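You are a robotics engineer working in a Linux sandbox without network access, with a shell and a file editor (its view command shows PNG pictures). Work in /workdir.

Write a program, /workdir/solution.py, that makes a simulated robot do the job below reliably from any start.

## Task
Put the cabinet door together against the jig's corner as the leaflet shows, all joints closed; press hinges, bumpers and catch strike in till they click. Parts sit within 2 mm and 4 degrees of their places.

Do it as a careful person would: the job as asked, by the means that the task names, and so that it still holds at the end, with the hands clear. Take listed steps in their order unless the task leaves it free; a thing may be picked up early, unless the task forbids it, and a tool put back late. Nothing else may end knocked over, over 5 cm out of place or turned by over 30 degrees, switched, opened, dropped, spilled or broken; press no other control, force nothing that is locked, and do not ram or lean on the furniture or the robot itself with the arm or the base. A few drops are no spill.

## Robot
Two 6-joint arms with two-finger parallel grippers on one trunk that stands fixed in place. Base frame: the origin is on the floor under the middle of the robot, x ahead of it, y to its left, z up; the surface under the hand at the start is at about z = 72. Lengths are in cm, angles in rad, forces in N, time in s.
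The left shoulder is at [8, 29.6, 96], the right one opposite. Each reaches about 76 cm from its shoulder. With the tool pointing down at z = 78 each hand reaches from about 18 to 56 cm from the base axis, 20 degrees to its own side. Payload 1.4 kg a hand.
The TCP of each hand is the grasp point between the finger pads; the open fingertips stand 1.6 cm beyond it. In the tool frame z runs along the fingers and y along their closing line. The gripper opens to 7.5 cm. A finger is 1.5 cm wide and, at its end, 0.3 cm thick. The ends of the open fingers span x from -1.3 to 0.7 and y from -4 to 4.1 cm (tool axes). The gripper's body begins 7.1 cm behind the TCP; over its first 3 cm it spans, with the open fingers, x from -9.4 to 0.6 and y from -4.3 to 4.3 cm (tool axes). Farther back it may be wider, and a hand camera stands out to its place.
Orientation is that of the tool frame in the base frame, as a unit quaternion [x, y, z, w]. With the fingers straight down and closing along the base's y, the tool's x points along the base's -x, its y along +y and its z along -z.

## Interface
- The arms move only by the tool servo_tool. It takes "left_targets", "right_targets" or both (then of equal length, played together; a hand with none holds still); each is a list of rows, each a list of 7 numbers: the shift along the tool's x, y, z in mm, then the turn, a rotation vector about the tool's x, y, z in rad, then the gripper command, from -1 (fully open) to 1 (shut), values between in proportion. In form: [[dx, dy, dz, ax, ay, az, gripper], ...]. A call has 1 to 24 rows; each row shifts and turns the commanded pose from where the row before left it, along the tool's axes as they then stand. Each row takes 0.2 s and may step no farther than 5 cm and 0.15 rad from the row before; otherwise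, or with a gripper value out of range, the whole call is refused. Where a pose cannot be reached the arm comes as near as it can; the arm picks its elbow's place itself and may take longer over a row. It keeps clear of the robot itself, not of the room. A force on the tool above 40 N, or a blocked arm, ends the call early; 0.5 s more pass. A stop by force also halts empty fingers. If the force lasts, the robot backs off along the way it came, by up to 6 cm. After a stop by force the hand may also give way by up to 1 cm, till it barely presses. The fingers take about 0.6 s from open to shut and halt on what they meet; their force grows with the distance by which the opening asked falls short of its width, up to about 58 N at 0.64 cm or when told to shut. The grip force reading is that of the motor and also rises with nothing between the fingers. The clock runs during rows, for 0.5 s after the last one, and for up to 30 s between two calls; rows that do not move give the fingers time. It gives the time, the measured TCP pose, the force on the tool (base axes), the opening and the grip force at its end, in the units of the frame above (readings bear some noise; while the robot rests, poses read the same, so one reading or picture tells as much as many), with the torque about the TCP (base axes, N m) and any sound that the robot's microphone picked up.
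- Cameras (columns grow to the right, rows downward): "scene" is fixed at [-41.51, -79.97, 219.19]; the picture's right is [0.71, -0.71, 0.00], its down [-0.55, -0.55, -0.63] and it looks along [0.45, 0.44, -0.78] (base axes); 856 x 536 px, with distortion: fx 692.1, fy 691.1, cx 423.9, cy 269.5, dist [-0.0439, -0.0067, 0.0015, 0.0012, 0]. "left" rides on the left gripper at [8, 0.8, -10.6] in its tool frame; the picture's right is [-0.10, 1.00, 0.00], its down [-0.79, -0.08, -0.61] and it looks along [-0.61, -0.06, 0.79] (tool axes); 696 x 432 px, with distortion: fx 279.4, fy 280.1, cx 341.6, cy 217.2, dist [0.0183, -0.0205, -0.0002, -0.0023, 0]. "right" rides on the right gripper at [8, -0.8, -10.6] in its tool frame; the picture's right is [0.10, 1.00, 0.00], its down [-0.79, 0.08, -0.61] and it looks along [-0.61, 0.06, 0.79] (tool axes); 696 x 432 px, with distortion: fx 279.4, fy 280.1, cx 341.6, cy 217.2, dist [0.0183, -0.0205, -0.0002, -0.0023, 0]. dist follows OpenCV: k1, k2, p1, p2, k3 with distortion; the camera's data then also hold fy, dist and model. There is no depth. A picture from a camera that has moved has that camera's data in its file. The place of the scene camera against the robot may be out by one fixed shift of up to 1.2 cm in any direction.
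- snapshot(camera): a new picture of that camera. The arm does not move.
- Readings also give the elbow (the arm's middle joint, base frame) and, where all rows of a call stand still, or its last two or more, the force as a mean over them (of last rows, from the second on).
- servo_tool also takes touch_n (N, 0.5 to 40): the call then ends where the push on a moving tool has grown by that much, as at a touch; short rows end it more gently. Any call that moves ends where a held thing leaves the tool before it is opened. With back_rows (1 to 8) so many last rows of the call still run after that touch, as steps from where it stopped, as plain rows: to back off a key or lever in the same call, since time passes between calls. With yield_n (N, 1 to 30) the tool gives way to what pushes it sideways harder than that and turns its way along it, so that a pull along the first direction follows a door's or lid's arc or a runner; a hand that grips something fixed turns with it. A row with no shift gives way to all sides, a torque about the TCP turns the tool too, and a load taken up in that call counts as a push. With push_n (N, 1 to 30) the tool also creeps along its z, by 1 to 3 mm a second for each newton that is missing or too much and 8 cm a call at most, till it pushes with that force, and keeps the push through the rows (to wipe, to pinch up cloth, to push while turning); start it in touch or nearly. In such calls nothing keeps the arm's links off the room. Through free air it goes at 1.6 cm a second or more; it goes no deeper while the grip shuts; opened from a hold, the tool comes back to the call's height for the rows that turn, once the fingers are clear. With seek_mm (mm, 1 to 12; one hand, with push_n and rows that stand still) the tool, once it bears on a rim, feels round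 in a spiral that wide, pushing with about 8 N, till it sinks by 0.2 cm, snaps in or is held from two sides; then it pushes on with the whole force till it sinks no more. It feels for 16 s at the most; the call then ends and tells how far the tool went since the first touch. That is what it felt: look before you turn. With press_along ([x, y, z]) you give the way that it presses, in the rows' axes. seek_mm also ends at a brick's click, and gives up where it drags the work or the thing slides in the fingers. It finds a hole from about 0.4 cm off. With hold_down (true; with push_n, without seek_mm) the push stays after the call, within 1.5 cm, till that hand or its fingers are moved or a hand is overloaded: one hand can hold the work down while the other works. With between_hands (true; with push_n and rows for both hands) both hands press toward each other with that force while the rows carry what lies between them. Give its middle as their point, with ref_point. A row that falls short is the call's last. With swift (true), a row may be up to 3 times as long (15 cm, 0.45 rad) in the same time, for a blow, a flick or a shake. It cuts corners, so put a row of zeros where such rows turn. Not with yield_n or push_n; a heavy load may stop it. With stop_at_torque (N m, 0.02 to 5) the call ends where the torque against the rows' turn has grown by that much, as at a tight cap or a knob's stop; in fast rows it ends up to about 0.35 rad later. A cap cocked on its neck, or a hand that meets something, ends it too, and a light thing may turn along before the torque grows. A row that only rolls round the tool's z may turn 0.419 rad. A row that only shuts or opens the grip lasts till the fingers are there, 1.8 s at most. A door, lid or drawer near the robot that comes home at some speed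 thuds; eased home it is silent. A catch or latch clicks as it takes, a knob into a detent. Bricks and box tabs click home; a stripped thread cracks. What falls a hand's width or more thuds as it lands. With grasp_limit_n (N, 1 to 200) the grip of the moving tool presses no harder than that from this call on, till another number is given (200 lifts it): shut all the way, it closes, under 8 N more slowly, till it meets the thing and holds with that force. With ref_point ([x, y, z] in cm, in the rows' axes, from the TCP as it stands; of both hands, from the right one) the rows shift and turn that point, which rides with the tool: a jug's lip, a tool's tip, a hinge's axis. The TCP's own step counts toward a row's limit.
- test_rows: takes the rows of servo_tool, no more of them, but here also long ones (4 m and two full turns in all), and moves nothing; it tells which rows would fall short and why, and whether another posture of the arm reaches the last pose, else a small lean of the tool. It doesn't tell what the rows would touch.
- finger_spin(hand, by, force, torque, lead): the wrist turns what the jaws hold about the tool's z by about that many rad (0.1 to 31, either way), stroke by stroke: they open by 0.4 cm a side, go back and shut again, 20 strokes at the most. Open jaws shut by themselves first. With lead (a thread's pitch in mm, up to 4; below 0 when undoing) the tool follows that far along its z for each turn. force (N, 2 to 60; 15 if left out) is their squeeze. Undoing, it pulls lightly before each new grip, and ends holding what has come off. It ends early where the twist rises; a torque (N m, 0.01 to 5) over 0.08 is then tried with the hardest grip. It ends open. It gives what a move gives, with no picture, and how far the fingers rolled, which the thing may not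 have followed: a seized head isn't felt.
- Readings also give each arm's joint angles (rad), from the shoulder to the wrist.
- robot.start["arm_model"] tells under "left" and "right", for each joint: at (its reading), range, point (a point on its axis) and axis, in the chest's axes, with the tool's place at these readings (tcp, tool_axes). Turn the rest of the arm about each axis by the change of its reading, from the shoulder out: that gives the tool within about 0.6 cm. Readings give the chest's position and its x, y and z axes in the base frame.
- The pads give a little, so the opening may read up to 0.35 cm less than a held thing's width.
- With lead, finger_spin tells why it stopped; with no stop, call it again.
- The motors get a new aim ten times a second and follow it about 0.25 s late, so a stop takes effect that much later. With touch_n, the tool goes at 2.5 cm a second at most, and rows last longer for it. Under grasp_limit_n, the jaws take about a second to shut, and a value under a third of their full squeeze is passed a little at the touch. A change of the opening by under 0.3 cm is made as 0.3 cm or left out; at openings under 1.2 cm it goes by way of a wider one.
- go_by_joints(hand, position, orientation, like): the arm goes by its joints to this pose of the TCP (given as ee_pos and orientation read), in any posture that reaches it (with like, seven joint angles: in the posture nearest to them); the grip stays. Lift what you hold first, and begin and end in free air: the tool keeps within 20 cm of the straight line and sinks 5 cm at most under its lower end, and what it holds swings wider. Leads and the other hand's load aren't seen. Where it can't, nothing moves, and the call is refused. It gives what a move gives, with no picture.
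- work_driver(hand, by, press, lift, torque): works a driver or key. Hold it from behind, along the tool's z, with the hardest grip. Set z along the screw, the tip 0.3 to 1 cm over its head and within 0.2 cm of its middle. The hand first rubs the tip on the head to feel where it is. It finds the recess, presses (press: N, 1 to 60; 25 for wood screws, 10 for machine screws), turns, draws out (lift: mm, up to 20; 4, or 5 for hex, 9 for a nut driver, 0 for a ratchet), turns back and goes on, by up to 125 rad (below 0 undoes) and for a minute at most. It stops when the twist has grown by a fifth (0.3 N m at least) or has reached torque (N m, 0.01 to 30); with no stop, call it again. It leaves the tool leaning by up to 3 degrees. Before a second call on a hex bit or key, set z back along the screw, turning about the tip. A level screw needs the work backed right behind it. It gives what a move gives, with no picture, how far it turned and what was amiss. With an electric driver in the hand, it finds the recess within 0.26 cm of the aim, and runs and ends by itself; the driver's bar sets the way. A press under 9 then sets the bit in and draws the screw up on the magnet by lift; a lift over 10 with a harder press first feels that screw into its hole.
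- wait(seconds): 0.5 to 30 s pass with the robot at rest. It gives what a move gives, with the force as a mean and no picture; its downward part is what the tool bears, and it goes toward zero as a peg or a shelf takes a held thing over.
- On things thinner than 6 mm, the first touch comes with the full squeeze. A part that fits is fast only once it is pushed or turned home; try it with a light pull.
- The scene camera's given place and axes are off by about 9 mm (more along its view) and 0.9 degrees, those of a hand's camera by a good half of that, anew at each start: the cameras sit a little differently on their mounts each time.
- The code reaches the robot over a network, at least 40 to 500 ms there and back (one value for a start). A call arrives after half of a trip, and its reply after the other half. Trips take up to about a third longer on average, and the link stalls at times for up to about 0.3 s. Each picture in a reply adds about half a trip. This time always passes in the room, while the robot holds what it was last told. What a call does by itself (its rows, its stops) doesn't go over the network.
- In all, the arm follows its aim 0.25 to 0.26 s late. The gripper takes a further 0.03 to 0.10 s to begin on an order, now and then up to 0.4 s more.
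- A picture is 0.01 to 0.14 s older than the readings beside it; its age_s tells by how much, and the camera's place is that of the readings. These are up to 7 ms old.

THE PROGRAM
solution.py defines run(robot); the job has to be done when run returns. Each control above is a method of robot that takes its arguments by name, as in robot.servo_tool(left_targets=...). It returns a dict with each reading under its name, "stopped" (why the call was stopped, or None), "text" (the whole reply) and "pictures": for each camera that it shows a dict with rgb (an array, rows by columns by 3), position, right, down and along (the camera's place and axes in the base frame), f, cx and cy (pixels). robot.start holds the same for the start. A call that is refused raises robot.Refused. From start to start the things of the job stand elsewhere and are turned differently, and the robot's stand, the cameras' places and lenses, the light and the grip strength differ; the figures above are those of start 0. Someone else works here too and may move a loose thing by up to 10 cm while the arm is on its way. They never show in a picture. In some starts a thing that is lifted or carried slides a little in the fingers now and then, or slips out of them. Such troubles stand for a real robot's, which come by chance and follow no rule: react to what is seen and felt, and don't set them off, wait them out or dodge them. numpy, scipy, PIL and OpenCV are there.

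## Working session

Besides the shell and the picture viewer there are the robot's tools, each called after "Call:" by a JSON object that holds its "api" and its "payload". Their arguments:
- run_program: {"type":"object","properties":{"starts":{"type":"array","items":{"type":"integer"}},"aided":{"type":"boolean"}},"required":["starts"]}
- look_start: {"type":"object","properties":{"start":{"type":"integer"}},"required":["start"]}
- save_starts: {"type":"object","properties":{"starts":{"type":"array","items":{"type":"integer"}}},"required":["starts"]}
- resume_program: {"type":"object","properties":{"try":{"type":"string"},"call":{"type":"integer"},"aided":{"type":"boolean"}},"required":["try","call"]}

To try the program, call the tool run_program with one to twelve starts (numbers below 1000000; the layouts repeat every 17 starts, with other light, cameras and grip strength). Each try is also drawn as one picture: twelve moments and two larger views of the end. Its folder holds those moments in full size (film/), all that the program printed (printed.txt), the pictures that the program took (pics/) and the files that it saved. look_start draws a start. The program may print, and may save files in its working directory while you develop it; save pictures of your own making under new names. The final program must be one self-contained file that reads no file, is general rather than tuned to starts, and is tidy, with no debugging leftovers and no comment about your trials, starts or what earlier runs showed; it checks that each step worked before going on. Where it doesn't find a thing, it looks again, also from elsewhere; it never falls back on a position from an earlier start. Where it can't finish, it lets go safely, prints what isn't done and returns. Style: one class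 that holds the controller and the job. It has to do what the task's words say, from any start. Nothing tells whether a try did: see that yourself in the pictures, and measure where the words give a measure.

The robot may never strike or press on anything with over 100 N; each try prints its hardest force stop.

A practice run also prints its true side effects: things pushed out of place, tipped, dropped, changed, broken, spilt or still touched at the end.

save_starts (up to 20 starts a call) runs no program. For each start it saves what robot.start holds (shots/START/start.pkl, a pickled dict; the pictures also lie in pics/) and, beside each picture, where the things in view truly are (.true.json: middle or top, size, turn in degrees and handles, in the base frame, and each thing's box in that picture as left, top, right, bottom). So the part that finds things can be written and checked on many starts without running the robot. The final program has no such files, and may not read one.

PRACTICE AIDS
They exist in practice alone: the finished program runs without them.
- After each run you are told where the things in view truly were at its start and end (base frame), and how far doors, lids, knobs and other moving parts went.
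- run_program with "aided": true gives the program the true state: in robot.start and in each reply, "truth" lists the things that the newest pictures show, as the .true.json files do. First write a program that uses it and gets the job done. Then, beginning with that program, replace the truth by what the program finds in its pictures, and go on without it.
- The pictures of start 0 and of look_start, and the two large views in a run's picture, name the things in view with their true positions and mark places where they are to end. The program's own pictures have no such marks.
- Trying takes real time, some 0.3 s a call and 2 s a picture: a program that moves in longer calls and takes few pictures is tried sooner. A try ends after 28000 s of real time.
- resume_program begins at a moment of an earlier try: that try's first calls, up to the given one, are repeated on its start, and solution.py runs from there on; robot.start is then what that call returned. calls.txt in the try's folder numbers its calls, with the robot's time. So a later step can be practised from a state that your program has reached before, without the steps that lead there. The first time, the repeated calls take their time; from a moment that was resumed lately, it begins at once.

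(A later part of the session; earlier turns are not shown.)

```bash
cd /workdir/dev; sed -n 1,460p src/60_handle.py
```

```text
    def survey(self):
        """Finds all parts and whatever is in the way, and lets the boards improve the calibration."""
        views = self.left.views + self.right.views
        leaflet = best_fit(LEAFLET, pose(grid([2], [-13, -11.5, -10], [BENCH])), views, loose(0.3, 0, 0, 1), 1)[0]
        self.things, self.wall = [thing_at(JIG, np.eye(4)), thing_at(LEAFLET, leaflet)], find_wall(views)
        self.anchors = self.things[:1]
        for kind in (*BOARDS, BLOCK):
            frame, score = self.spot(kind, views, BENCH_LOW, BENCH_HIGH, 3)[0]
            if score > 0.4:
                self.things.append(thing_at(kind, frame))
        for arm in self.arms:
            self.register(arm, [thing for thing in self.things[2:] if (thing.pose[1, 3] > 0) == (arm is self.left)])
        self.clutter = clutter(views, self.things, self.wall)
        views += self.sweep()
        for kind in (*BOARDS, *HARDWARE):
            if len(self.all(kind)) < (*BOARDS, *HARDWARE).count(kind):
                self.things.append(self.find(kind, views, BENCH_LOW, BENCH_HIGH) or self.search(kind))
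                self.clutter = clutter(views, self.things, self.wall)
        self.surveyed = True

    def others(self, *without):
        return [thing for thing in self.things if not any(thing is other for other in without)]

    def all(self, kind):
        return [thing for thing in self.things if thing.kind is kind]

    def sweep(self, distance=27):
        """Pictures of the whole bench from above."""
        return [view for spot in SWEEP for view in self.look(spot + np.zeros(3), distance)]

    def plain(self, kind, views, *without):
        """The views without the known things that could be taken for one of this kind."""
        alike = [thing for thing in self.others(*without) if thing.kind.colour in LOOK_ALIKE[kind.colour]]
        pieces = [piece for thing in alike for piece in placed(thing.kind, thing.pose)]
        pieces += FENCES + RACK if kind.colour == WOOD else wall_pieces(self.wall) if kind.colour != RUBBER else []
        return [masked(view, pieces) for view in views]

    def spot(self, kind, views, low, high, count):
        """Poses within these bounds at which the views seem to show a new thing of this kind, with their scores, the best first."""
        plain, fits = self.plain(kind, views), []
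        ground = self.heights(self.things[:2] if kind.rims is not None else [thing for thing in self.things if thing.kind.rims is not None])
        tall = (self.clutter > 3.5) & (self.surveyed or kind is not HINGE)  # a hinge counts as clutter till it is found
        ground = np.where(tall, self.clutter, np.maximum(ground, 0.2 if kind is PLANK else BENCH))
        for guess in proposals(kind, plain, low, high, ground, count):
            if kind.rims is None:
                guesses = likely_poses(kind, plain, guess, 2.5 if kind is HINGE else 1)[:None if self.surveyed else 4]
            else:
                guesses = list(guess @ turned(Z, [0, 180][:2 // len(kind.turns)]))
                if self.surveyed:  # once boards have been carried, one may have fallen onto something
                    guesses += [resting(kind, guess, self.heights(self.things)) for guess in guesses]
            frame, score = max((judged(kind, guess, views, plain) for guess in guesses), key=lambda fit: fit[1])
            fits.append((frame, 0 if under(tall, frame[:3, 3]) else score))
        if kind.rims is not None and max(score for _, score in fits) < 0.6:
            # A board's plan tells little of where it lies along its length.
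            shifts = pose(np.outer([-2.4, -1.2, 1.2, 2.4], kind.lengthwise))
            for i, (frame, _) in enumerate(fits):
                guesses = (frame @ shifts[:, None] @ turned(Z, [0, 180][:2 // len(kind.turns)])).reshape(-1, 4, 4)
                fits[i] = max(fits[i], *(judged(kind, guess, views, plain) for guess in guesses), key=lambda fit: fit[1])
        return sorted(fits, key=lambda fit: -fit[1])

    def find(self, kind, views, low, high, least=0.55):
        """A new thing of this kind within these bounds, or None. What the views leave in doubt gets a closer look."""
        best = None
        for frame, score in self.spot(kind, views, low, high, 4):
            self.note("find", kind.name, round(score, 2), frame[:3, 3], frame[:3, 2])
            if 0.3 < score < 0.66 and least < 0.6:
                middle = apply(frame, [kind.middle])[0]
                frame, score = self.spot(kind, self.look(middle, viewing_distance(kind), 2), middle[:2] - 3, middle[:2] + 3, 1)[0]
                self.note(" close", round(score, 2), frame[:3, 3], frame[:3, 2])
            if score > least:
                best, least = thing_at(kind, frame), score
        return best

    def search(self, kind):
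        for distance, least in ((32, 0.52), (24, 0.4)):
            thing = self.find(kind, self.sweep(distance), BENCH_LOW, BENCH_HIGH, least)
            if thing:
                return thing
        raise RuntimeError(f"no {kind.name} is seen")

    def find_again(self, thing):
        """Looks for a thing where it was last, then round there, then all over the bench."""
        if self.reply["time"] > PATIENCE:
            raise RuntimeError("too many attempts have failed")
        kind, middle = thing.kind, apply(thing.pose, [thing.kind.middle])[0] * [1, 1, 0] + Z
        views = self.look(middle, viewing_distance(kind) + 2, 2)
        if kind.rims is None:
            frame, score = judged(kind, thing.pose, views, self.plain(kind, views, thing))
            self.note("again", kind.name, round(score, 2), frame[:3, 3])
            if score > 0.64:
                thing.pose = frame
                return
        elif self.confirm(thing, views, least=0.75) and marks_seen(kind, thing.pose, views) > -0.15:
            return
        others = self.things = self.others(thing)
        try:
            low, high = np.maximum(middle[:2] - 13, BENCH_LOW), np.minimum(middle[:2] + 13, BENCH_HIGH)
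            thing.pose = (self.find(kind, views, low, high) or self.search(kind)).pose
        finally:
            self.things = [*others, thing]

    # ------------------------------------------------------------ moving about and looking

    def heights(self, things):
        heights = np.full_like(self.clutter, BENCH)
        for thing in things:
            raise_map(heights, thing)
        return heights

    def relief(self, *without):
        """The height map of the bench, as grown() gives it, without these things and those in the hands."""
        return grown(np.maximum(self.clutter, self.heights(self.others(*without, self.left.held, self.right.held))))

    def travel(self, arm, goal):
        """Takes a hand through free air to a pose, with the other one out of its way."""
        other = self.right if arm is self.left else self.left
        if not other.parked:
            self.park(other)
        self.go(arm, goal)

    def go(self, arm, goal):
        load = apply(inv(arm.grasp), outline(arm.held.kind)) if arm.held else None
        for _ in range(3):
            arm.trim = arm.trim / 2
            free = self.move((arm, *route(arm, self.relief(), goal, load)[1:]), pace=2.5 if arm.held else 4)
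            self.check_hold(arm)
            if self.reply["stopped"]:
                raise RuntimeError(f"the {arm.hand} hand was {self.reply['stopped']}")
            if length(arm.tool[:3, 3] - goal[:3, 3]) > 1.5:
                self.rest(arm)
            if length(arm.tool[:3, 3] - goal[:3, 3]) <= 1.5:
                return
            self.note("OFF", twist_between(goal, arm.tool), free)
            if free:
                self.anchor(arm)
        raise RuntimeError(f"the {arm.hand} hand doesn't get where it is sent")

    def check_hold(self, arm):
        if arm.held and arm.opening < 0.5:
            raise RuntimeError(f"the {arm.held.kind.name} has slipped out")

    def look(self, point, distance, count=1):
        """Pictures of a point from about this distance, from as steeply above as can be, each from another side."""
        relief, views = self.relief(), []
        attitudes, distances = np.tile(ATTITUDES, (2, 1, 1)), np.repeat([distance, distance + 7], len(ATTITUDES))
        stands = pose(point) @ attitudes @ pose(-np.array([8, 0, -10.6]) - np.outer(distances, SIGHT))
        sights = apply(attitudes, [SIGHT])[:, 0]
        rays_back = point + 0.5 * Z - sights[:, None] * np.arange(1, 12)[:, None]
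        costs = 8 * (1 + sights[:, 2]) + distances / 3 + 3 * (under(relief, rays_back)[..., 0] > rays_back[..., 2]).any(1)
        costs = np.where(stands[:, 2, 3] > 6, costs, np.inf)
        costs = costs + [np.where(room(arm, relief, stands, arm.opening, in_flight=True) > 0.45, strain(arm, stands), np.inf)
                         for arm in self.arms]
        for _ in range(count):
            effort = [np.abs(joints_for(arm, stands) - arm.joints).max(1) / 2 + arm.parked for arm in self.arms]
            side, best = np.unravel_index((costs + effort).argmin(), costs.shape)
            if np.isinf(costs[side, best]):
                break
            self.travel(self.arms[side], stands[best])
            views.append(self.snapshot(self.arms[side]))
            costs += 6 * np.exp(-(length(sights - sights[best]) / 0.5) ** 2)
        return views

    def refit(self, thing, views, freedom, reach=0.6, least=None):
        """The pose near a thing's own that new pictures show it at, or None if they don't show it with this least score."""
        kind = exposed(thing, self.relief(thing))
        if kind.rims is not None:
            hardware = [piece for other in self.things if other.kind.rims is None for piece in placed(other.kind, other.pose)]
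            views = [masked(view, hardware) for view in views]
        plain = self.plain(kind, views, thing)
        frame, score, share = fitted(kind, thing.pose, views, plain, freedom, reach)
        if kind.rims is None and max(project(view, apply(frame, kind.points))[1].mean() for view in plain) < 0.4:
            score = max(score, share - 0.17)
        if kind.rims is not None and score < 0.6 and len(views) > 1:
            frame, score = max((frame, score), consensus(kind, frame, views, freedom), key=lambda fit: fit[1])
            self.note("  consensus %.2f>%.2f" % (share, score))
        if kind.rims is not None and score < 0.6 and not thing.home:
            # The board may have slid along itself or, as two views can tell, have come to lie on something.
            slid = frame @ pose(np.outer([-1.8, -0.9, 0, 0.9, 1.8], kind.lengthwise))
            other, better = best_fit(kind, slid, views, np.r_[freedom, (len(views) > 1) * loose(0, 0.5, 5, 0)], reach)
            self.note("  slid %.2f>%.2f" % (score, better), twist_between(frame, other))
            if better > score + 0.15:
                frame, score = other, better
        self.note("  fit", thing.kind.name, round(score, 2), round(share, 2), twist_between(thing.pose, frame), frame[:3, 3])
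        return frame if score > (least or (0.28 if kind.rims is None else 0.48)) else None

    def confirm(self, thing, views, freedom=None, **options):
        """Updates a thing's pose from new pictures; true if it is there."""
        if freedom is None:
            freedom = loose(0.6, 0, 0, 4 if thing.kind.rims is not None else 10 * (abs(thing.pose[2, 2]) < 0.9 or thing.kind is HINGE))
        frame = self.refit(thing, views, freedom, **options)
        if frame is not None:
            shift_to(thing, frame)
        return frame is not None

    def correction(self, view, spot):
        """The small move that puts a view right, by what it shows round a spot of the jig and of the boards fast in it."""
        rims = []
        for thing in self.anchors:
            points, directions = np.moveaxis(sharp_rims(exposed(thing, self.relief(thing)), thing.pose, view), 1, 0)
            rims.append(np.stack([apply(thing.pose, points) - spot, directions @ thing.pose[:3, :3].T], 1))
        hiding = [piece for thing in self.others(*self.anchors) for piece in placed(thing.kind, thing.pose)]
        frame, share = fit_edges(SimpleNamespace(colour=WOOD, rims=np.concatenate(rims), lengthwise=0 * X), pose(spot),
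                                 [masked(view, hiding)], loose(0.2, 0.25, 0.4, 0.4), 0.5)
        self.note("  anchor %.2f" % share, twist_between(pose(spot), frame) * np.repeat([1, 57], 3))
        return pose(spot) @ inv(frame) if share > 0.35 else np.eye(4)

    def gauge(self, thing, arm=None):
        """Measures where a board lies in the jig, from where this hand is or else from above."""
        def shown(views, reach, least):
            for view in views:
                view.pose = self.correction(view, thing.pose[:3, 3]) @ view.pose
            return self.confirm(thing, views, reach=reach, least=least)

        if not (arm and shown([self.snapshot(arm)], 0.6, 0.58) or shown(self.look(thing.pose[:3, 3], 24, 2), 1.2, 0.3 if thing.home else 0.42)):
            raise RuntimeError(f"the {thing.kind.name} isn't where it was")
        if tilted(thing.pose):
            raise RuntimeError(f"the {thing.kind.name} doesn't lie flat")

    def note(self, *words):
        print(f"[{self.reply['time']:.0f}]", *words)

    # ------------------------------------------------------------ carrying

    def stages(self, thing, relief):
        """Poses at which the thing could be put down for a new grip: on flat, free places before the robot.

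        Hardware stays off the jig, but it may wait on the finished door: a bumper on the planks, the rest on the rails.
        """
        kind, places = thing.kind, grid(np.arange(-24, 0, 2.5), np.arange(-55.4, 26, 2.3), [0])
        places[:, 2] = under(relief, places)[:, 0]
        places = places[under(relief, places)[:, 5] < places[:, 2] + 0.7]
        x, _, z = places.T
        on_door = self.all(CATCH_STILE)[0].home & (np.abs(x + 11.5) < 3) & (np.abs(z - (1.22 if kind is BUMPER else 1.9)) < 0.05)
        on_floor, chosen = np.isclose(z, BENCH, atol=0.01) | np.isclose(z, 0, atol=0.01), []
        for index, rest in enumerate(kind.rests[:2 if kind is BUMPER else 3]):
            poses = pose(places)[:, None] @ turned(Z, np.arange(0, 360, 30)) @ rest
            points, feet = apply(poses, outline(kind)), apply(rest, outline(kind))[:, 2] < 0.3
            ground = under(relief, points) - z[:, None, None, None]
            fits = on_floor[:, None] & (points[..., 0].min(-1) > -29) & (kind.rims is not None or ~near_jig(points, 2.5))
            fits |= on_door[:, None] & (index == 0)
            fits &= (ground[..., 3].max(-1) < 0.05) & (ground[..., feet, 0].min(-1) > -0.05)
            worth = np.where(fits.any(1), fits.mean(1), -9) - 0.02 * length(places - apply(base_of(self.left), [[37, 0, 72]]))
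            for _ in range(5):
                best = worth.argmax()
                chosen.append(poses[best][fits[best]])
                worth[length(places - places[best]) < max(9, length(kind.points[:, :2]).max())] = -99
        return np.concatenate(chosen)

    def plan(self, thing, goals, penalties, aside=False, skews=(0,), spacing=7.5):
        """The first step of the cheapest way to one of the goals: the hand, its grasp and opening, and where to let go.

        A thing that is to go aside, or is taken askew by one of these angles about the vertical, is only laid down again.
        """
        kind, (grasps, costs, widths) = thing.kind, grasps_of(thing.kind, spacing)
        relief, around = self.relief(thing), self.relief()
        turns, blind, (lie, sink) = kind.turns, 6 if kind is HINGE else 14, levelled(thing)
        goals, penalties = (goals[:, None] @ turns).reshape(-1, 4, 4), np.repeat(penalties, len(turns))
        failures = np.zeros((2, 1, len(grasps)))
        for step in thing.tried:
            unlike = length(twist_between(step.grasp, grasps) * np.repeat([0.7, 3], 3))
            failures[int(step.arm is self.right)] += 3 * np.exp(-unlike ** 2)

        def holding(frames, relief, spare, blindness=0):
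            tools = frames[:, None] @ grasps
            efforts = np.full((2, *tools.shape[:2]), np.inf)
            for (arm, effort), width in itertools.product(zip(self.arms, efforts), np.unique(widths)):
                level = (widths == width) & (np.abs(tools[..., 2, 1]) < 0.3)
                effort[level] = awkwardness(arm, relief, tools[level], min(width + spare, FULL_OPENING))
            return efforts + blindness * (kind.rims is None) * (1 + tools[..., 2, :3] @ RAY) ** 2

        def taking(skew):
            pivot = pose(apply(thing.pose, [4.4 * Z if kind is HINGE else kind.middle])[0])
            starts = pivot @ turned(Z, skew) @ inv(pivot) @ lie @ turns
            spares = np.array([0.6, 1.1, 1.9, 2.8]) + abs(skew) * length(kind.points).max() ** 0.5 / 42
            extra = 30 * (starts[:, None] @ grasps)[..., 2, 1] ** 2 + abs(skew) / 8 + costs + failures
            extra = np.where(np.isinf(holding(starts, relief, 0)) | (widths < 1.3) & (skew != 0), np.inf, extra)
            return np.stack([holding(starts, around, spare, blind) + extra for spare in spares], 1), starts, spares, skew

        takes, starts, spares, skew = min(map(taking, skews), key=lambda way: way[0].min())
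        first = takes.min((1, 2))
        if np.isinf(first.min()):
            return None
        stops, remaining, holds = goals, penalties, holding(goals, relief, 0.35, 4)
        if kind.rims is None:
            tools = goals[:, None] @ grasps
            holds += (12 if kind is HINGE else 24) * (1 + tools[..., 2, 2])
            holds += 7 * np.array([slack(joints_for(arm, pose([1.5, 0.5, 1.2]) @ tools)) < 0.04 for arm in self.arms])
        if aside or skew or (first[:, None] + holds + remaining[:, None]).min() > 17:
            stages = self.stages(thing, relief)
            between_holds = holding(stages, relief, 1.1, 1)
            stops, holds = np.concatenate([goals, stages]), np.concatenate([holds, between_holds], 1)
            retakes = between_holds + blind * (kind.rims is None) * (1 + (stages[:, None] @ grasps)[..., 2, :3] @ RAY) ** 2 + costs + 8
            remaining = np.r_[penalties, np.full(len(stages), np.inf)]
            for _ in range(3):
                remaining[len(goals):] = (retakes + (holds + remaining[:, None]).min(1)[:, None]).min((0, 2))
            remaining[:len(goals)] += np.inf if aside or skew else 0
            remaining[(skew != 0) & (np.abs(stops[:, 2, 2] - thing.pose[2, 2]) > 0.3)] = np.inf
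        total = first[:, None] + holds + remaining[:, None]
        side, stop, grasp = np.unravel_index(total.argmin(), total.shape)
        spare, start = np.unravel_index(takes[side, :, :, grasp].argmin(), takes.shape[1:3])
        self.note("plan", kind.name, self.arms[side].hand[0], "%.1f = %.1f+%.1f+%.1f+%.1f" % (total.min(), first[side, grasp] - costs[grasp], costs[grasp], holds[side, stop, grasp], remaining[stop]), "GOAL" if stop < len(goals) else "stage", stops[stop][:3, 3].round(1), stops[stop][2, 2].round(1),
                  "z", (starts[start] @ grasps[grasp])[:3, 2].round(2), (stops[stop] @ grasps[grasp])[:3, 2].round(2), "cam", (starts[start] @ grasps[grasp])[2, 0].round(1), (stops[stop] @ grasps[grasp])[2, 0].round(1), "w", widths[grasp], spares[spare].round(1), "SKEW %d" % skew if skew else "")
        if np.isinf(total.min()):
            return None
        return SimpleNamespace(thing=thing, arm=self.arms[side], grasp=grasps[grasp],
                               take=inv(thing.pose) @ pose(-sink * Z) @ starts[start] @ grasps[grasp],
                               width=widths[grasp], opening=widths[grasp] + spares[spare],
                               askew=skew != 0, release=stops[stop], last=stop < len(goals), cost=total.min())

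    def descend(self, arm, goal, height):
        """Brings the tool straight down to the goal, correcting it at this height; returns how far off it stays."""
        self.move((arm, pose(height * Z) @ goal), pace=1)
        self.settle(arm, pose(height * Z) @ goal)
        self.move((arm, goal), pace=0.4)
        return length(arm.tool[:3, 3] - goal[:3, 3])

    def hover(self, arm, tool, height):
        """The pose this high over another. Where the arm's reach ends, it is drawn back in the fingers' plane, or else lower."""
        rises, backs = grid(np.linspace(height, 2, 8), [0, 0.15, -0.15, 0.3, -0.3, 0.5, -0.5]).T
        poses = pose(np.outer(rises, Z) + np.outer(rises * backs, unit(np.cross(tool[:3, 1], Z)))) @ tool
        return poses[np.argmax(slack(joints_for(arm, poses)) > 0.04)]

    def touch(self, arm, tool):
        """Lowers the tool till it bears lightly on what it should meet at this pose; returns how much higher that is."""
        self.descend(arm, pose(-0.6 * Z) @ tool, 1.3)
        if arm.tool[2, 3] < tool[2, 3] - 0.35:
            self.move((arm, pose(-1.1 * Z) @ tool), pace=0.4)
        return arm.tool[2, 3] - tool[2, 3]

    def relax(self, arm):
        """Takes the force off the tool where it is."""
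        arm.lead = np.zeros(6)
        self.move((arm, arm.tool))

    def lift(self, arm, height):
        self.move((arm, self.hover(arm, arm.tool, height)), pace=1)

    def sight(self, thing, step):
        """Brings the hand over a thing and measures it; returns the last view, or None if the thing isn't there.

        A board is seen from higher up first, to have its ends in view; from close by its marks show which way round it lies.
        """
        arm, kind, tool = step.arm, thing.kind, thing.pose @ step.take
        height = max(5 + 2.5 * min(tool[2, 0], 0), top_of(thing) + 1 - tool[2, 3] - lowest(tool))
        for higher in [0] if kind.rims is None else [8, 0]:
            self.travel(arm, self.hover(arm, tool, height + higher))
            view = self.snapshot(arm)
            if not self.confirm(thing, [view], loose(0.6, 0.1, 2, 10) if kind is HINGE else None):
                return None
        if not near_goal(thing) and marks_seen(kind, thing.pose, [view]) < -0.15:
            self.note("TURNED ROUND", kind.name)
            thing.pose = thing.pose @ turned(Z, 180)
        return view

    def pick(self, thing, step):
        """Takes a thing as planned; false if it lies too far from where the plan had it."""
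        arm, before, kind, self.step = step.arm, thing.pose, thing.kind, step
        self.set_fingers(step.opening, arm)
        for looked in (False, True):
            view = self.sight(thing, step)
            if not view and not looked:
                self.find_again(thing)
            if length(twist_between(before, thing.pose) * [1, 1, 0, 2.5, 2.5, 2.5]) > 0.7:
                return False
            if view:
                break
        tool, heights = thing.pose @ step.take, apply(thing.pose, kind.points)[:, 2]
        tips = tool[2, 3] + lowest(tool)
        height = min(heights.max() - tips, 1.5) + 0.4
        grounded = pose((heights.min() - tips) * Z) @ tool
        if (kind is BUMPER and tips < heights.min() + 0.6 or kind is STRIKE and tips < heights.min() + 1.3
                and room(arm, self.relief(thing), pose(0.3 * Z) @ grounded, step.opening) > 0.12):
            self.descend(arm, tool, height)
            thing.pose = pose(self.touch(arm, grounded) * Z) @ thing.pose
            self.note(" ground", thing.pose[2, 3] - before[2, 3])
            self.confirm(thing, [self.snapshot(arm), *[view] * bool(view)], loose(0.4, 0.05, 0, 10 * (abs(thing.pose[2, 2]) < 0.9)))
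            tool, height = thing.pose @ step.take, 0.6
        self.descend(arm, tool, height)
        trim = arm.trim
        if self.settle(arm, tool, 0.15) > (0.7 if tips < heights.min() + 0.7 else 0.5):
            raise RuntimeError(f"the fingers don't get round the {kind.name}")
        if arm.tool[2, 3] > tool[2, 3] + 0.2 and tips < heights.min() + 0.7:  # the fingertips stand on the ground
            tool, arm.trim = pose((arm.tool[2, 3] - tool[2, 3] - 0.1) * Z) @ tool, trim
            self.note(" stands", tool[2, 3] + lowest(tool) - tips)
            self.move((arm, pose(0.2 * Z) @ tool))
        off = inv(tool) @ arm.tool
        self.set_fingers(0, arm)
        self.note(" closed", arm.opening, twist_between(tool, arm.tool))
        excess = arm.opening + 0.1 - step.width
        if not (abs(excess) < 1 if step.askew else (-0.14 if step.width == 1.4 else -0.35) < excess < 0.35):
            self.set_fingers(step.opening, arm)
            raise RuntimeError(f"the fingers missed the {kind.name}")
        arm.held, arm.grasp, arm.origin = thing, step.grasp @ pose(off[:3, 3] * (X + Z), rotvec(off) * Y), tool @ inv(step.grasp)
        if near_goal(thing):  # it has to come out of the grooves before it can rise
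            out = pose(np.minimum((thing.goal - thing.pose)[:3, 3] - [1, 1.3, 0], 0) * (X + Y))
            arm.origin = out @ arm.origin
            self.move((arm, out @ arm.tool), pace=0.4)
        self.lift(arm, 4)
        self.check_grasp(arm)
        return True

    def check_grasp(self, arm):
        """Measures how the thing lies in the fingers. How far a small one is from the camera cannot be seen."""
        thing, zero = arm.held, np.zeros(3)
        size = length(thing.kind.points).max()
        pivot = 0.08 if size > 2 else 0.05 * (1 - (arm.grasp[2, :3] @ RAY) ** 2)
        freedom = np.array([[*0.3 * np.cross(Y, RAY), *zero], [*min(0.3, size / 50) * RAY, *zero], [*0.03 * Y, *zero],
                            [*zero, *0.005 * X], [*zero, *pivot * Y], [*zero, *0.005 * Z]]) @ np.kron(np.eye(2), arm.tool[:3, :3].T)
        freedom = freedom @ carried(apply(arm.tool, [Z])[0], thing.pose[:3, 3]).T
        self.confirm(thing, [self.snapshot(arm)], freedom, least=0.55 if thing.kind is HINGE else None)
        arm.grasp = inv(thing.pose) @ arm.tool
        self.note(" in hand", arm.opening, arm.grasp[:3, 3])
        self.check_hold(arm)

    def release(self, arm):
        """Lets go of the held thing where it is, and lifts the hand clear."""
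        self.relax(arm)
        thing, arm.held = arm.held, None
        self.set_fingers(arm.opening + 0.7, arm)
        self.lift(arm, np.clip(top_of(thing) - arm.tool[2, 3] + 3, 4, 6))

    def put(self, arm, place):
        thing = arm.held
        self.travel(arm, self.hover(arm, place @ arm.grasp, 3))
        self.check_grasp(arm)
        self.touch(arm, place @ arm.grasp)
        self.note(" put", twist_between(place, thing.pose))
        self.release(arm)
        thing.pose = nudged(place, twist_between(place, thing.pose) * [1, 1, 0, 0, 0, 1])

    def fetch(self, thing, goals, penalties, aside=False):
        """Takes a thing in a grasp that gets it to one of the goals, putting it down on the way as needed."""
        for count in range(8):
            points = apply(thing.pose, thing.kind.points)
            thing.pose = pose(max(under(self.relief(thing), points)[:, 0].min() - points[:, 2].min(), 0) * Z) @ thing.pose
            step = self.plan(thing, goals, penalties, aside)
            if step is None and thing.kind.rims is None:
                step = self.plan(thing, goals, penalties, aside, np.arange(-60, 61, 10), 3)
            if step is None:
                self.loosen(thing, goals, count % 3 + (3.5 if thing.kind is HINGE else 1.5))
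            elif self.pick(thing, step):
                if step.last or aside:
                    return step
                self.put(step.arm, step.release)
                if step.askew:
                    self.find_again(thing)
        raise RuntimeError(f"no hand gets the {thing.kind.name} to its place")

    def loosen(self, thing, goals, least):
        """Moves a thing that no hand can take to a goal, by at least this much, to the nearest place where one can."""
        kind, relief = thing.kind, self.relief(thing)
        grasps, costs, widths = grasps_of(kind, 7.5)
        shifts = np.multiply.outer(least + np.array([0, 1.5, 3.5, 6, 8.5]), apply(turned(Z, np.arange(0, 360, 22.5)), [X])).reshape(-1, 3)
        edge = apply(thing.pose, outline(kind))
        edge = edge[under(relief, edge)[:, 1] < edge[:, 2] + 0.5]
        swept = edge + np.multiply.outer(np.linspace(0.4, 1, 6), shifts)[:, :, None]
        ground = under(relief, edge)[:, 0].max()
        shifts = shifts[(under(relief, swept)[..., 1].max((0, 2)) < ground + 0.05) & (swept[-1, :, :, 0].min(1) > -30)]
        tools, efforts = (thing.pose @ kind.turns)[:, None] @ grasps, []
```

```bash
cd /workdir/dev; sed -n 461,910p src/60_handle.py
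```

```text
        level = (np.abs(tools[..., 2, 1]) < 0.3) & (tools[..., 2, 2] < -0.4)
        for arm in self.arms:
            ends = awkwardness(arm, relief, (goals[:, None] @ kind.turns).reshape(-1, 1, 4, 4) @ grasps, widths[0] + 0.35)
            further = np.broadcast_to(costs + ends.min(0, initial=15), level.shape)[level]
            efforts.append(awkwardness(arm, relief, pose(shifts)[:, None] @ tools[level], widths[0] + 1.1) + further)
        if not len(shifts):
            raise RuntimeError(f"no hand gets at the {kind.name}")
        unease = np.min([length(to_ease(arm, thing.pose[:3, 3] + shifts)) for arm in self.arms], 0)
        efforts = np.minimum(np.min(efforts, (0, 2), initial=np.inf), 50 + unease / 2) + 0.6 * length(shifts)
        self.note(" loosen", np.sort(efforts)[:6], shifts[efforts.argsort()][:6, :2].round(1).tolist())
        self.drag(thing, shifts[efforts.argmin()])
        self.find_again(thing)

    # ------------------------------------------------------------ hardware

    def insert(self, step, stile, seat):
        """Feels the held part into its hole, a point in the stile's frame, by drawing it across toward the jig's corner.

        Where it catches, it is rocked in under a rising push.
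        """
        arm, thing, before = step.arm, step.arm.held, self.clicks
        tip, upright = thing.kind.points[:, 2].min() * Z, pose(turn=rotvec(inv(stile.pose) @ step.release))
        above = self.hover(arm, step.release @ arm.grasp, 3)
        if stile.kind is CATCH_STILE:
            self.travel(arm, above)
            self.gauge(stile, arm)
        self.travel(arm, above)
        self.check_grasp(arm)
        closing = unit((step.release @ arm.grasp)[:3, 1] * (X + Y))
        way, side, _ = turned(Z, np.clip((np.degrees(np.arctan2(closing[0], -closing[1])) + 45) % 180 - 45, 15, 75))[:3, :3].T
        frame, aim = stile.pose, np.zeros(3)

        def tool_at(shift, turn=(0, 0, 0)):
            return pose(shift + aim) @ frame @ pose(seat, turn) @ upright @ pose(-tip) @ arm.grasp

        def offset():
            return apply(thing.pose, [tip])[0] - apply(frame, [seat])[0]

        def depth():
            return level - apply(thing.pose, [tip])[0, 2]

        def rock_in():
            turns = np.radians([0 * Z, 5 * Z, -5 * Z, 3 * side, 3 * way, -3 * way, -3 * side, 0 * Z])
            for push, turn in zip((3.5, 5, 6, 7, 7, 7, 7, 2.5), turns):
                if depth() > deep or self.clicks > before or push > 6 and depth() < 0.1:
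                    return
                self.move((arm, tool_at(offset() - aim - 0.5 * Z, turn)), pace=0.4, force=0.3 * way - push * Z)
                self.note(" wiggled", push, offset() @ np.array([way, side, Z]).T, "%.2f" % depth())

        # The stile's level is felt first, where a peg cannot drop into the hole and doesn't hide it from the camera.
        spots = 1.4 * apply(turned(Z, np.arange(-120, 121, 30)), [X])[:, 0]
        tools = pose(spots) @ step.release @ arm.grasp
        spot = spots[np.argmin(spots @ tools[0, :3, 0] + 3 * (room(arm, self.relief(), tools, arm.opening) < 0.1))]
        self.touch(arm, tool_at(-0.9 * way if thing.kind is HINGE else spot))
        for attempt, aside in enumerate((0, 0, 0.15, -0.15, 0.3, 0, -0.3, 0.45, -0.45)):
            view = self.snapshot(arm)
            seen = self.refit(stile, [view], loose(0.4, 0.4, 0.5, 1))
            frame = frame if seen is None else seen
            if attempt == 0:
                thing.pose = pose(-offset()[2] * Z) @ thing.pose
                self.confirm(thing, [view], np.array([[*0.3 * np.cross(closing, Z), 0, 0, 0]]), reach=0.4)
                arm.grasp, level = inv(thing.pose) @ arm.tool, apply(thing.pose, [tip])[0, 2]
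                deep = np.clip(arm.tool[2, 3] + lowest(arm.tool, arm.opening) - level - 0.1, 0.13, -0.42 * tip[2])
                self.note(" sticks out", arm.tool[2, 3] + lowest(arm.tool, arm.opening) - level)
            start = aside * side - (0.35 if attempt < 2 else 0.7) * way
            self.note(" at", offset() @ np.array([way, side, Z]).T, "way", way, "turn", np.degrees(rotvec(thing.pose @ inv(frame @ upright))))
            self.relax(arm)
            self.move((arm, pose(0.6 * Z) @ arm.tool, tool_at(start + 0.5 * (side + way) + 1.2 * Z), tool_at(start + 0.5 * Z),
                       tool_at(start - 0.15 * Z)), pace=0.4)
            self.note(" touched", aside, offset() @ np.array([way, side, Z]).T, "%.2f" % depth())
            self.move((arm, tool_at(start - 0.3 * Z)), force=0.7 * way - 2 * Z)
            for drag in (1.3, 2, 3):
                self.move((arm, tool_at(start + drag * 0.45 * way - 0.45 * Z)), pace=0.1, force=drag * way - 2 * Z)
                self.note(" swept", offset() @ np.array([way, side, Z]).T, "%.2f" % depth())
                if depth() > 0.12 or drag > 1.3 and (offset() - start) @ way < 0.85:
                    rock_in()
                if depth() > 0.12 or offset() @ way > 0.5:
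                    break
            self.check_hold(arm)
            needed = min(deep, 0.22) if thing.kind is not HINGE else 0.5 if abs(offset() @ way) < 0.6 else 0.7
            if depth() > needed or self.clicks > before:
                shift_to(stile, pose(np.clip(offset(), -0.5, 0) * (X + Y)) @ stile.pose)
                return
            aim -= 0.5 * (offset() @ side - aside) * side
        raise RuntimeError(f"the {thing.kind.name} doesn't go into its hole")

    def bear_down(self, arm, tool):
        """Presses straight down at a pose, harder and harder till there is a click or the fingertips slip off.

        An arm that is long held far off its command counts as blocked, so the hardest push is a short one.
        A held part would slide in the fingers under that, so only bare fingertips give it.
        """
        before = self.clicks
        give = np.abs(bearing(arm, forward(arm.hand, joints_for(arm, tool)), Z) / STIFFNESS).max()
        for force in np.linspace(6, min(0.16 / give, 22 if arm.held else 30), 5):
            free = self.move((arm, tool), force=-force * Z)
            self.note(" press", round(force), twist_between(tool, arm.tool)[:3], self.reply[f"{arm.hand}_ft_force"])
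            if self.clicks > before or not free or not arm.held and arm.tool[2, 3] < tool[2, 3] - 0.5:
                return
        if not arm.held:
            self.play((arm, reachable_steps(arm.command, self.commands(arm, np.array([tool, tool]), -48 * Z)[[-1] * 8])))
            self.note(" jab", twist_between(tool, arm.tool)[:3], self.reply[f"{arm.hand}_ft_force"])

    def fingertips_on(self, thing, spots, attitudes=ATTITUDES, opening=0):
        """The hand that can best bear down on each of these spots of a thing, and its pose with the fingertips at the origin."""
        tips = apply(attitudes, finger_points(0, FINGER[:1], np.linspace(0, 1, 5)).reshape(-1, 3))
        weights = np.exp(-12 * (tips[..., 2:] - tips[..., 2:].min(1, keepdims=True)))
        pads = (tips * weights).sum(1) / weights.sum(1) * (X + Y) + np.outer(lowest(attitudes), Z)
        bases, relief = pose(-pads) @ attitudes, self.relief(thing)
        tools = pose(spots)[:, None] @ bases
        levers = length(apply(bases, [WRIST + LINKS[4]])[:, 0, :2])
        costs = [(awkwardness(arm, relief, tools, opening) + 9 * (room(arm, relief - 9, pose([-1, 0, -5]) @ tools, 0) < 0.3)).max(0)
                 + levers + 10 * attitudes[:, 2, 1] ** 2 + 3 * arm.parked + np.abs(joints_for(arm, tools[0]) - arm.joints).max(1)
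                 for arm in self.arms]
        side, best = np.unravel_index(np.argmin(costs), np.shape(costs))
        self.note(" fingertips", side, attitudes[best][:3, 2].round(2), np.min(costs).round(1))
        if np.isinf(np.min(costs)):
            raise RuntimeError(f"no hand can bear down on the {thing.kind.name}")
        return self.arms[side], bases[best]

    def press(self, thing, stile, shifts):
        """Presses a piece of hardware with the fingertips, at these shifts from its middle, till it clicks.

        They bear on its head, or on a hinge's plate either side of its arm.
        """
        if thing.kind is HINGE:
            top, attitudes, opening = [-0.6, 0, 0.4], aimed(0, 0, 0, *grid([0, 180], np.arange(-45, 61, 5)).T), 3.6
        else:
            top, attitudes, opening = (thing.kind.points[:, 2].max() + 0.2) * Z, ATTITUDES, 0
        before, spot = self.clicks, apply(thing.pose, [top])
        arm, base = self.fingertips_on(thing, spot, attitudes, opening)
        self.set_fingers(3.6, arm)
        height = min(top_of(thing) - spot[0, 2] + 4, 8)

        def approach():
            self.travel(arm, self.hover(arm, pose(spot[0]) @ base, height))
            self.move((arm, self.hover(arm, pose(spot[0]) @ base, 3)), pace=1)

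        approach()
        view = self.snapshot(arm)
        seen = self.refit(stile, [view], loose(0.6, 0.4, 0, 2), 0.8)
        error = np.eye(4) if seen is None else seen @ inv(stile.pose)
        view.pose = pose(-0.1 * Z) @ inv(error) @ view.pose
        frame = self.refit(thing, [view], loose(0.15, 0.08, 0, 0))
        if frame is None:
            thing.home = self.refit(thing, self.look(spot[0], 20, 2), loose(0.4, 0.2, 0, 0), least=0.42) is not None
            if not thing.home:
                raise RuntimeError(f"the {thing.kind.name} isn't in its hole")
            frame = thing.pose
            approach()
        self.set_fingers(opening, arm)
        for tool in error @ pose(spot + shifts + 0.7 * (frame - thing.pose)[:3, 3] * (X + Y)) @ base:
            for _ in range(2):
                self.descend(arm, pose(-0.2 * Z) @ tool, 0.8)
                if length((arm.tool - tool)[:2] @ np.r_[FINGERTIP, 1]) < 0.15:
                    break
            self.bear_down(arm, pose(-0.3 * Z) @ tool)
            self.relax(arm)
            if self.clicks > before:
                break
        self.lift(arm, height)

    def drag(self, thing, shift):
        """Draws a thing over the bench with the shut fingertips: pressed on a board's middle, or hooked over a piece of hardware."""
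        kind, way = thing.kind, unit(shift)
        spot = apply(thing.pose, [kind.pieces[0].mean(0) + 0.8 * X * (kind is CATCH_STILE)])[0]
        top = under(grown(self.heights([thing])), spot)[4]
        if kind.rims is None:
            stroke = spot - 1.2 * way + np.outer([0, 0.5, 1], shift)
            stroke[:, 2], push = max(under(self.relief(thing), stroke)[:, 4].max() + 0.7, top - 1.6), 2
        else:
            stroke = spot + np.outer([0, 1], shift)
            stroke[:, 2], push = top, 6
        arm, base = self.fingertips_on(thing, stroke, np.concatenate([ATTITUDES, FLAT_ATTITUDES]))
        tool, before = pose([*stroke[0, :2], top]) @ base, apply(thing.pose, [kind.middle])[0]
        self.set_fingers(0, arm)
        self.travel(arm, self.hover(arm, tool, 3))
        if self.confirm(thing, [self.snapshot(arm)]):
            tool = pose((apply(thing.pose, [kind.middle])[0] - before) * (X + Y)) @ tool
        self.touch(arm, tool)
        start = arm.tool
        self.move((arm, pose(-0.4 * Z) @ start), force=-push * Z)
        for pull in np.array([0.35, 0.6, 0.85]) * push:
            self.move((arm, pose(shift - 0.4 * Z) @ start), pace=0.5, force=pull * way - push * Z)
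            self.note(" dragged", shift, twist_between(start, arm.tool))
            if (arm.tool - start)[:3, 3] @ way > length(shift) - 0.3:
                break
        self.move((arm, pose(-0.2 * Z) @ arm.tool), force=-0.7 * push * Z)
        self.relax(arm)
        shift_to(thing, pose((arm.tool - start)[:3, 3] * (X + Y)) @ thing.pose)
        self.lift(arm, 5)

    # ------------------------------------------------------------ pushing

    def behind(self, thing, way, travel):
        """Brings the shut fingertips down behind a board; returns the hand and the pose at which they would meet it."""
        kind, relief, around = thing.kind, self.relief(thing), self.relief()
        along, side = np.round(way @ thing.pose[:3, :3]), np.cross(Z, way)
        piece = min(kind.pieces, key=lambda piece: (piece @ along).min())
        face = apply(thing.pose, [along * (piece @ along).min()])[0]
        floor = max(under(around, face - 0.7 * way)[0], 0) + 0.3
        tips = apply(ATTITUDES, gripper_points(0)[0][:176]) + np.outer(floor - lowest(ATTITUDES), Z)[:, None]
        ahead = np.where(tips[..., 2] < apply(thing.pose, piece)[:, 2].max() + 0.1, tips @ way, -9)
        lead, touching = ahead.max(1), ahead > ahead.max(1, keepdims=True) - 0.05
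        middle = (tips @ side * touching).sum(1) / touching.sum(1)
        width = np.where(touching, tips @ side - middle[:, None], 0).max(1)
        overhang = lead - ahead.max(1, where=tips[..., 2] < floor + 0.4, initial=-9)
        asides = np.array([[0.3], [0.8]])
        tools = pose(face * (X + Y) - np.outer(lead, way) - np.outer(middle, side) + np.outer(floor - lowest(ATTITUDES), Z)
                     - asides[..., None] * (X + Y - np.abs(way))) @ ATTITUDES
        starts, ends = pose(-0.7 * way) @ tools, pose((travel - 0.8) * way) @ tools
        costs = np.array([awkwardness(arm, around, starts, 0) + awkwardness(arm, relief, ends, 0, 1) + 2 * arm.parked
                          + np.abs(joints_for(arm, starts) - arm.joints).max(-1) / 2 for arm in self.arms])
        costs += 4 * (1 + ATTITUDES[:, 2, 2]) + 20 * overhang - width + asides
        hand, *best = np.unravel_index(costs.argmin(), costs.shape)
        if np.isinf(costs.min()):
            raise RuntimeError(f"no hand can push the {kind.name}")
        arm, tool = self.arms[hand], tools[tuple(best)]
        self.note(" push", kind.name, way, arm.hand, "cost", costs.min().round(1), "tool", tool[:3, 2], tool[:3, 0], "aside", best[0], "travel %.2f" % travel)
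        self.set_fingers(0, arm)
        self.travel(arm, self.hover(arm, pose(-0.7 * way) @ tool, 3))
        self.descend(arm, pose(-0.7 * way) @ tool, 0.6)
        return arm, tool

    def push(self, thing, way, force, further=0.05):
        """Pushes a board along x or y to its goal: till it stands against this force, or with no force by sight."""
        start, travel = thing.pose, (thing.goal - thing.pose)[:3, 3] @ way
        if not force and travel < -0.2:
            return
        arm, tool = self.behind(thing, way, travel)
        end = pose(travel * way) @ tool

        def short():
            return (end - arm.tool)[:3] @ np.r_[FINGERTIP, 1] @ way

        if force:
            self.move((arm, end), pace=0.5, force=way)
            self.move((arm, end), force=force * way)
            self.note(" pushed", twist_between(end, arm.tool))
        else:
            aim = pose(-0.45 * way) @ end
            self.move((arm, aim), pace=0.4)
            thing.pose = pose(max(travel - short(), 0) * way) @ start
            view, tip = self.snapshot(arm), apply(arm.tool, [FINGERTIP])[0]
            end = pose((further + (tip - apply(self.correction(view, tip), [tip])[0]) @ way) * way) @ end
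            while 0.04 < short() and (aim - end)[:3, 3] @ way < 1.5:
                aim = pose(np.clip(0.7 * short(), 0.06, 0.4) * way) @ aim
                self.move((arm, aim), pace=0.4)
                self.note("  short %.2f" % short(), twist_between(aim, arm.tool)[:3])
        shift_to(thing, pose(max(travel - max(short(), 0), 0) * way + way[0] * (thing.goal - start)[2, 3] * Z) @ start)
        met = short() > -0.6
        self.move((arm, pose(-0.5 * way) @ arm.tool), pace=1)
        self.lift(arm, 4)
        side_on = thing.kind is RAIL and (arm.tool @ arm.mount)[1, 3] < -31.5  # the foot of its side then looks like its edge
        self.gauge(thing, arm if met and not side_on else None)

    # ------------------------------------------------------------ the steps of the job

    def let_go(self):
        """Frees the hands and lifts them; a held thing is laid down where it was taken from."""
        for arm in self.arms:
            if arm.held and arm.opening > 0.5 and not arm.held.home:
                self.relax(arm)
                self.lift(arm, 4)
                self.put(arm, arm.origin)
            elif arm.held:
                self.release(arm)
            elif arm.tool[2, 3] < 8:
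                self.relax(arm)
                self.lift(arm, 4)

    def attempt(self, step, thing, *details):
        """Does a step with a thing. If it fails, the hands let go, the thing is looked for, and the step begins anew."""
        for count in range(6):
            try:
                if count:
                    self.let_go()
                    if thing.home:
                        return
                    self.find_again(thing)
                return step(thing, *details)
            except self.troubles as error:
                self.note("FAILED", repr(error))
                if self.step and self.step.thing is thing:
                    thing.tried.append(self.step)
                if count == 5:
                    raise

    def choose(self, kind, goals):
        """Of the loose things of a kind, the one that lies on top and is the easiest to take to a goal."""
        def effort(thing):
            step = self.plan(thing, goals, np.zeros(len(goals)))
            return (step.cost if step else 99) - 30 * top_of(thing) * (kind is PLANK)

        things = [thing for thing in self.all(kind) if not thing.home]
        return min(things, key=effort) if len(things) > 1 else things[0]

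    def put_aside(self, thing):
        """Takes a piece of hardware off the jig."""
        _, stile, seat = next(row for row in SEATS if row[0] is thing.kind)
        goal = next(row[1] for row in DOOR if row[0] is stile) @ pose([seat])
        step = self.fetch(thing, goal, np.zeros(1), aside=True)
        self.put(step.arm, step.release)

    def seated(self, thing):
        """Whether a board is in its place; if it doesn't seem so, it is measured again from above."""
        def within():
            self.note("SEATED", thing.kind.name, twist_between(thing.goal, thing.pose) * np.repeat([1, 57], 3))
            play = 0.5 if thing.kind is PLANK else 0.3
            return (np.abs(twist_between(thing.goal, thing.pose)) < [play, play, 0.3, 0.1, 0.1, 0.04]).all()

        if not within():
            self.gauge(thing)
        return within()

    def fit_board(self, thing, offsets, pushes):
        """Lays a board into the jig and pushes it home."""
        goal = thing.goal
        off = min(length(twist_between(goal, frame) * np.repeat([1, 15], 3)) for frame in thing.pose @ thing.kind.turns)
        if off > length(offsets[0]) + 0.5 or tilted(thing.pose) or (thing.pose - goal)[2, 3] > offsets[0][2] + 0.45:
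            step = self.fetch(thing, pose(offsets) @ goal, np.arange(len(offsets)))
            self.put(step.arm, step.release)
            self.gauge(thing, step.arm)
        thing.pose = min(thing.pose @ thing.kind.turns, key=lambda frame: length(rotvec(frame @ inv(goal))))
        for _ in range(2):
            for way, force in pushes:
                self.push(thing, way, force)
            if self.seated(thing):
                thing.pose, thing.home = goal, True
                return
        raise RuntimeError(f"the {thing.kind.name} doesn't go home")

    def mount(self, thing, stile, seat):
        """Puts a piece of hardware into its hole, unless it is there, and presses it till it clicks."""
        before = self.clicks
        try:
            if not thing.home:
                step = self.fetch(thing, pose([[0, 0, 0 if thing.kind is HINGE else 0.4]]) @ stile.pose @ pose(seat), np.zeros(1))
                self.insert(step, stile, seat)
                thing.home = True
                if thing.kind is HINGE and self.clicks == before:
                    self.bear_down(step.arm, pose(-0.2 * Z) @ step.arm.tool)
                self.release(step.arm)
            thing.pose = stile.pose @ pose(seat)
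            for shifts in PRESSES:
                if self.clicks == before:
                    self.press(thing, stile, shifts)
        finally:
            if self.clicks > before:
                thing.home = thing.clicked = True

    def clear_jig(self):
        for thing in self.things[2:]:
            if thing.kind in HARDWARE and near_jig(apply(thing.pose, thing.kind.points), 0):
                self.attempt(self.put_aside, thing)

    def build(self):
        for kind, goal, offsets, pushes in DOOR[sum(thing.home for thing in self.things):]:
            thing = self.choose(kind, pose(offsets) @ goal)
            thing.goal = goal
            self.attempt(self.fit_board, thing, offsets, pushes)
            if len(self.anchors) < 3:
                self.anchors.append(thing)
            self.checkpoint(f"b{sum(thing.home for thing in self.things)}")

    def fit_hardware(self):
        """Mounts all hardware. While a click is lacking, or one piece was heard to pop out, they are pressed again."""
        fittings = []
        for kind, stile, seat in SEATS[sum(len(thing.riders) for thing in self.things):]:
            stile = self.all(stile)[0]
            thing = self.choose(kind, stile.pose @ pose([seat]))
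            fittings.append((thing, stile, np.array(seat)))
            self.attempt(self.mount, *fittings[-1])
            thing.pose = stile.pose @ pose(seat)
            stile.riders.append(thing)
            self.checkpoint(f"h{sum(len(thing.riders) for thing in self.things)}")
        for fitting in sorted(fittings, key=lambda fitting: fitting[0].clicked):
            if self.clicks - self.pops < len(SEATS):
                self.attempt(self.mount, *fitting)

    def checkpoint(self, name):
        pass

    def close_up(self):
        """Pushes the frame together again, as fitting the hardware may have drawn it apart, and measures it."""
        hinge_stile, catch_stile = self.all(HINGE_STILE) + self.all(CATCH_STILE)
        for _ in range(3):
            try:
                self.gauge(catch_stile)
                if not self.seated(catch_stile):
                    self.gauge(hinge_stile)
                for stile, way in ((hinge_stile, Y), (catch_stile, Y), (catch_stile, X)):
                    self.push(stile, way, 5)
                rail = min(self.all(RAIL), key=lambda rail: rail.pose[1, 3])
                self.gauge(rail)
                for further in (0.05, 0.15, 0.25):
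                    if rail.pose[1, 3] < rail.goal[1, 3] - 0.12:
                        self.push(rail, Y, 0, further)
                if all(map(self.seated, (hinge_stile, rail, catch_stile))):
                    return
            except self.troubles as error:
                self.note("FAILED", repr(error))
                self.let_go()
        raise RuntimeError("the frame's joints don't stay closed")

    def park(self, arm):
        side = HANDS[arm.hand]
        self.go(arm, base_of(arm) @ aimed(26, 50 * side, 92, 35 * side))
        arm.parked = True

    def leave(self):
        """Frees the hands after a failure. What cannot be laid back is lowered onto whatever is under it."""
        with contextlib.suppress(*self.troubles):
            self.let_go()
        for arm in self.arms:
            with contextlib.suppress(*self.troubles):
                if arm.held:
                    points = apply(arm.held.pose, outline(arm.held.kind))
                    self.touch(arm, pose((under(self.relief(), points)[:, 0] - points[:, 2]).max() * Z) @ arm.tool)
                    self.release(arm)

    def run(self):
        try:
            self.calibrate_cameras()
            self.calibrate_arms()
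            self.survey()
            self.checkpoint("cal")
            self.clear_jig()
            self.checkpoint("clear")
            self.build()
            self.fit_hardware()
            self.close_up()
            if self.clicks - self.pops < len(SEATS):
                raise RuntimeError("not all of the hardware was heard to click in")
            print("The door is together, and its hardware has clicked in.")
        except self.troubles as error:
            missing = [kind.name for kind in (*BOARDS, *HARDWARE)]
            for thing in self.things:
                if thing.clicked if thing.kind.rims is None else thing.home:
                    missing.remove(thing.kind.name)
            print(f"Not done: {error}. Still to be fitted: {', '.join(missing) or 'nothing'}.")
            self.checkpoint("x")
            self.leave()
        self.checkpoint("end")
        for arm in self.arms:
            with contextlib.suppress(*self.troubles):
                self.park(arm)
```

```bash
cd /workdir; grep -H "^END" runs/04[3-5]_*/printed.txt; cat dev/src/00_head.py | head -30; nproc; free -m; df -h . | tail -1; ps aux --sort=-%cpu | head -5
```

```text
runs/043_start103/printed.txt:END
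runs/043_start104/printed.txt:END
runs/043_start105/printed.txt:END
runs/043_start108/printed.txt:END
runs/043_start109/printed.txt:END
runs/043_start117/printed.txt:END
runs/043_start122/printed.txt:END
runs/044_start104/printed.txt:END
runs/044_start105/printed.txt:END
runs/044_start122/printed.txt:END
runs/044_start88/printed.txt:END
runs/045_start121/printed.txt:END cpu 147 wall 8524 home hcrrppphhc
runs/045_start125/printed.txt:END cpu 156 wall 4779 home rrppphhbchcb
runs/045_start126/printed.txt:END cpu 137 wall 4162 home crrppphhhbbc
runs/045_start129/printed.txt:END cpu 135 wall 4152 home crrpphhbchpb
runs/045_start132/printed.txt:END cpu 122 wall 3854 home hcrrppphhbbc
runs/045_start134/printed.txt:END cpu 125 wall 3899 home hcrpprhhbbcp
runs/045_start139/printed.txt:END cpu 146 wall 6373 home hcrrppphh
runs/045_start77/printed.txt:END cpu 133 wall 4762 home hcrrppphhbbc
runs/045_start88/printed.txt:END cpu 377 wall 8515 home crppphrh
"""Puts the plank door together in its jig and presses its hardware in.

Lengths are in cm. A pose is a 4 x 4 matrix in the base frame; most functions also take stacks of them.
The arms' readings are a few degrees off, so the job begins by calibrating both arms and their cameras
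from pictures. Every part is then found in pictures, carried, pushed home and measured again.
"""
import contextlib
import itertools
from types import SimpleNamespace

import cv2
import numpy as np
from scipy import linalg, ndimage, optimize, sparse
from scipy.sparse.csgraph import connected_components
from scipy.spatial import ConvexHull
from scipy.spatial.transform import Rotation

X, Y, Z = np.eye(3)


# ---------------------------------------------------------------- poses

def pose(shift=(0, 0, 0), turn=(0, 0, 0)):
    """The pose with this position and rotation vector."""
    shift, turn = np.broadcast_arrays(np.asarray(shift, float), np.asarray(turn, float))
    frame = np.zeros(shift.shape[:-1] + (4, 4))
    frame[..., :3, :3] = Rotation.from_rotvec(np.array(turn).reshape(-1, 3)).as_matrix().reshape(shift.shape + (3,))
    frame[..., :3, 3] = shift
    frame[..., 3, 3] = 1
    return frame
2
               total        used        free      shared  buff/cache   available
Mem:            3984         280        3781          13          93        3704
Swap:              0           0           0
/dev/vda        252G  5.0G   77G   7% /
USER       PID %CPU %MEM    VSZ   RSS TTY      STAT START   TIME COMMAND
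root         1  0.4  0.3  65664 13424 ?        S<Ll 07:14   1:25 /process_api --firecracker-init --addr 0.0.0.0:2024 --max-ws-buffer-size 32768 --block-local-connections --log-vsock-port 5002 --control-vsock-port 5001 --listen-vsock-port 2024 --tcp-readiness-only --auth-required
root        43  0.0  0.0      0     0 ?        SN   07:14   0:01 [khugepaged]
root        15  0.0  0.0      0     0 ?        I    07:14   0:01 [rcu_preempt]
```

```bash
cd /workdir; grep -h "cpu .* rss" runs/045_*/printed.txt | awk '{print $4}' | sort -n | tail -8; for r in 046_start139 045_start132 045_start121; do echo $r; wc -l < runs/$r/calls.txt; ls -l --time-style=full-iso runs/$r | awk '{print $7,$9}' | cut -c1-8,19- | sort | tr '\n' ';'; echo; done; tail -2 runs/046_start139/calls.txt | cut -c1-200
```

```text
345
345
345
349
349
349
427
427
046_start139
1277
 ;00:00:00 calls.txt;00:00:00 film.png;10:28:00 solution.py;11:42:07 ck_h3.pkl;11:49:17 ck_h4.pkl;11:58:15 ck_h5.pkl;12:03:31 pics;12:03:32 views.pkl;12:03:42 printed.txt;12:04:55 film;
045_start132
1086
 ;00:00:00 calls.txt;00:00:00 film.png;07:33:04 solution.py;07:38:54 ck_cal.pkl;07:38:57 ck_clear.pkl;07:42:48 ck_b1.pkl;07:45:20 ck_b2.pkl;07:48:57 ck_b3.pkl;07:52:20 ck_b4.pkl;07:56:39 ck_b5.pkl;08:01:15 ck_b6.pkl;08:04:11 ck_b7.pkl;08:10:32 ck_h1.pkl;08:18:46 ck_h2.pkl;08:22:24 ck_h3.pkl;08:28:24 ck_h4.pkl;08:34:07 ck_h5.pkl;08:37:06 pics;08:37:06 views.pkl;08:37:09 ck_end.pkl;08:37:20 printed.txt;08:38:59 film;
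045_start121
1525
 ;00:00:00 calls.txt;00:00:00 film.png;07:33:00 solution.py;07:39:08 ck_cal.pkl;07:43:12 ck_clear.pkl;07:47:23 ck_b1.pkl;07:51:14 ck_b2.pkl;07:54:56 ck_b3.pkl;07:57:48 ck_b4.pkl;08:01:39 ck_b5.pkl;08:08:54 ck_b6.pkl;08:12:20 ck_b7.pkl;08:16:31 ck_h1.pkl;08:23:08 ck_h2.pkl;09:41:19 ck_h3.pkl;09:54:24 pics;09:54:24 views.pkl;09:55:06 ck_crash.pkl;09:55:06 printed.txt;09:59:08 film;
1276 2636.4 s servo_tool
1277 2641.7 s servo_tool
```

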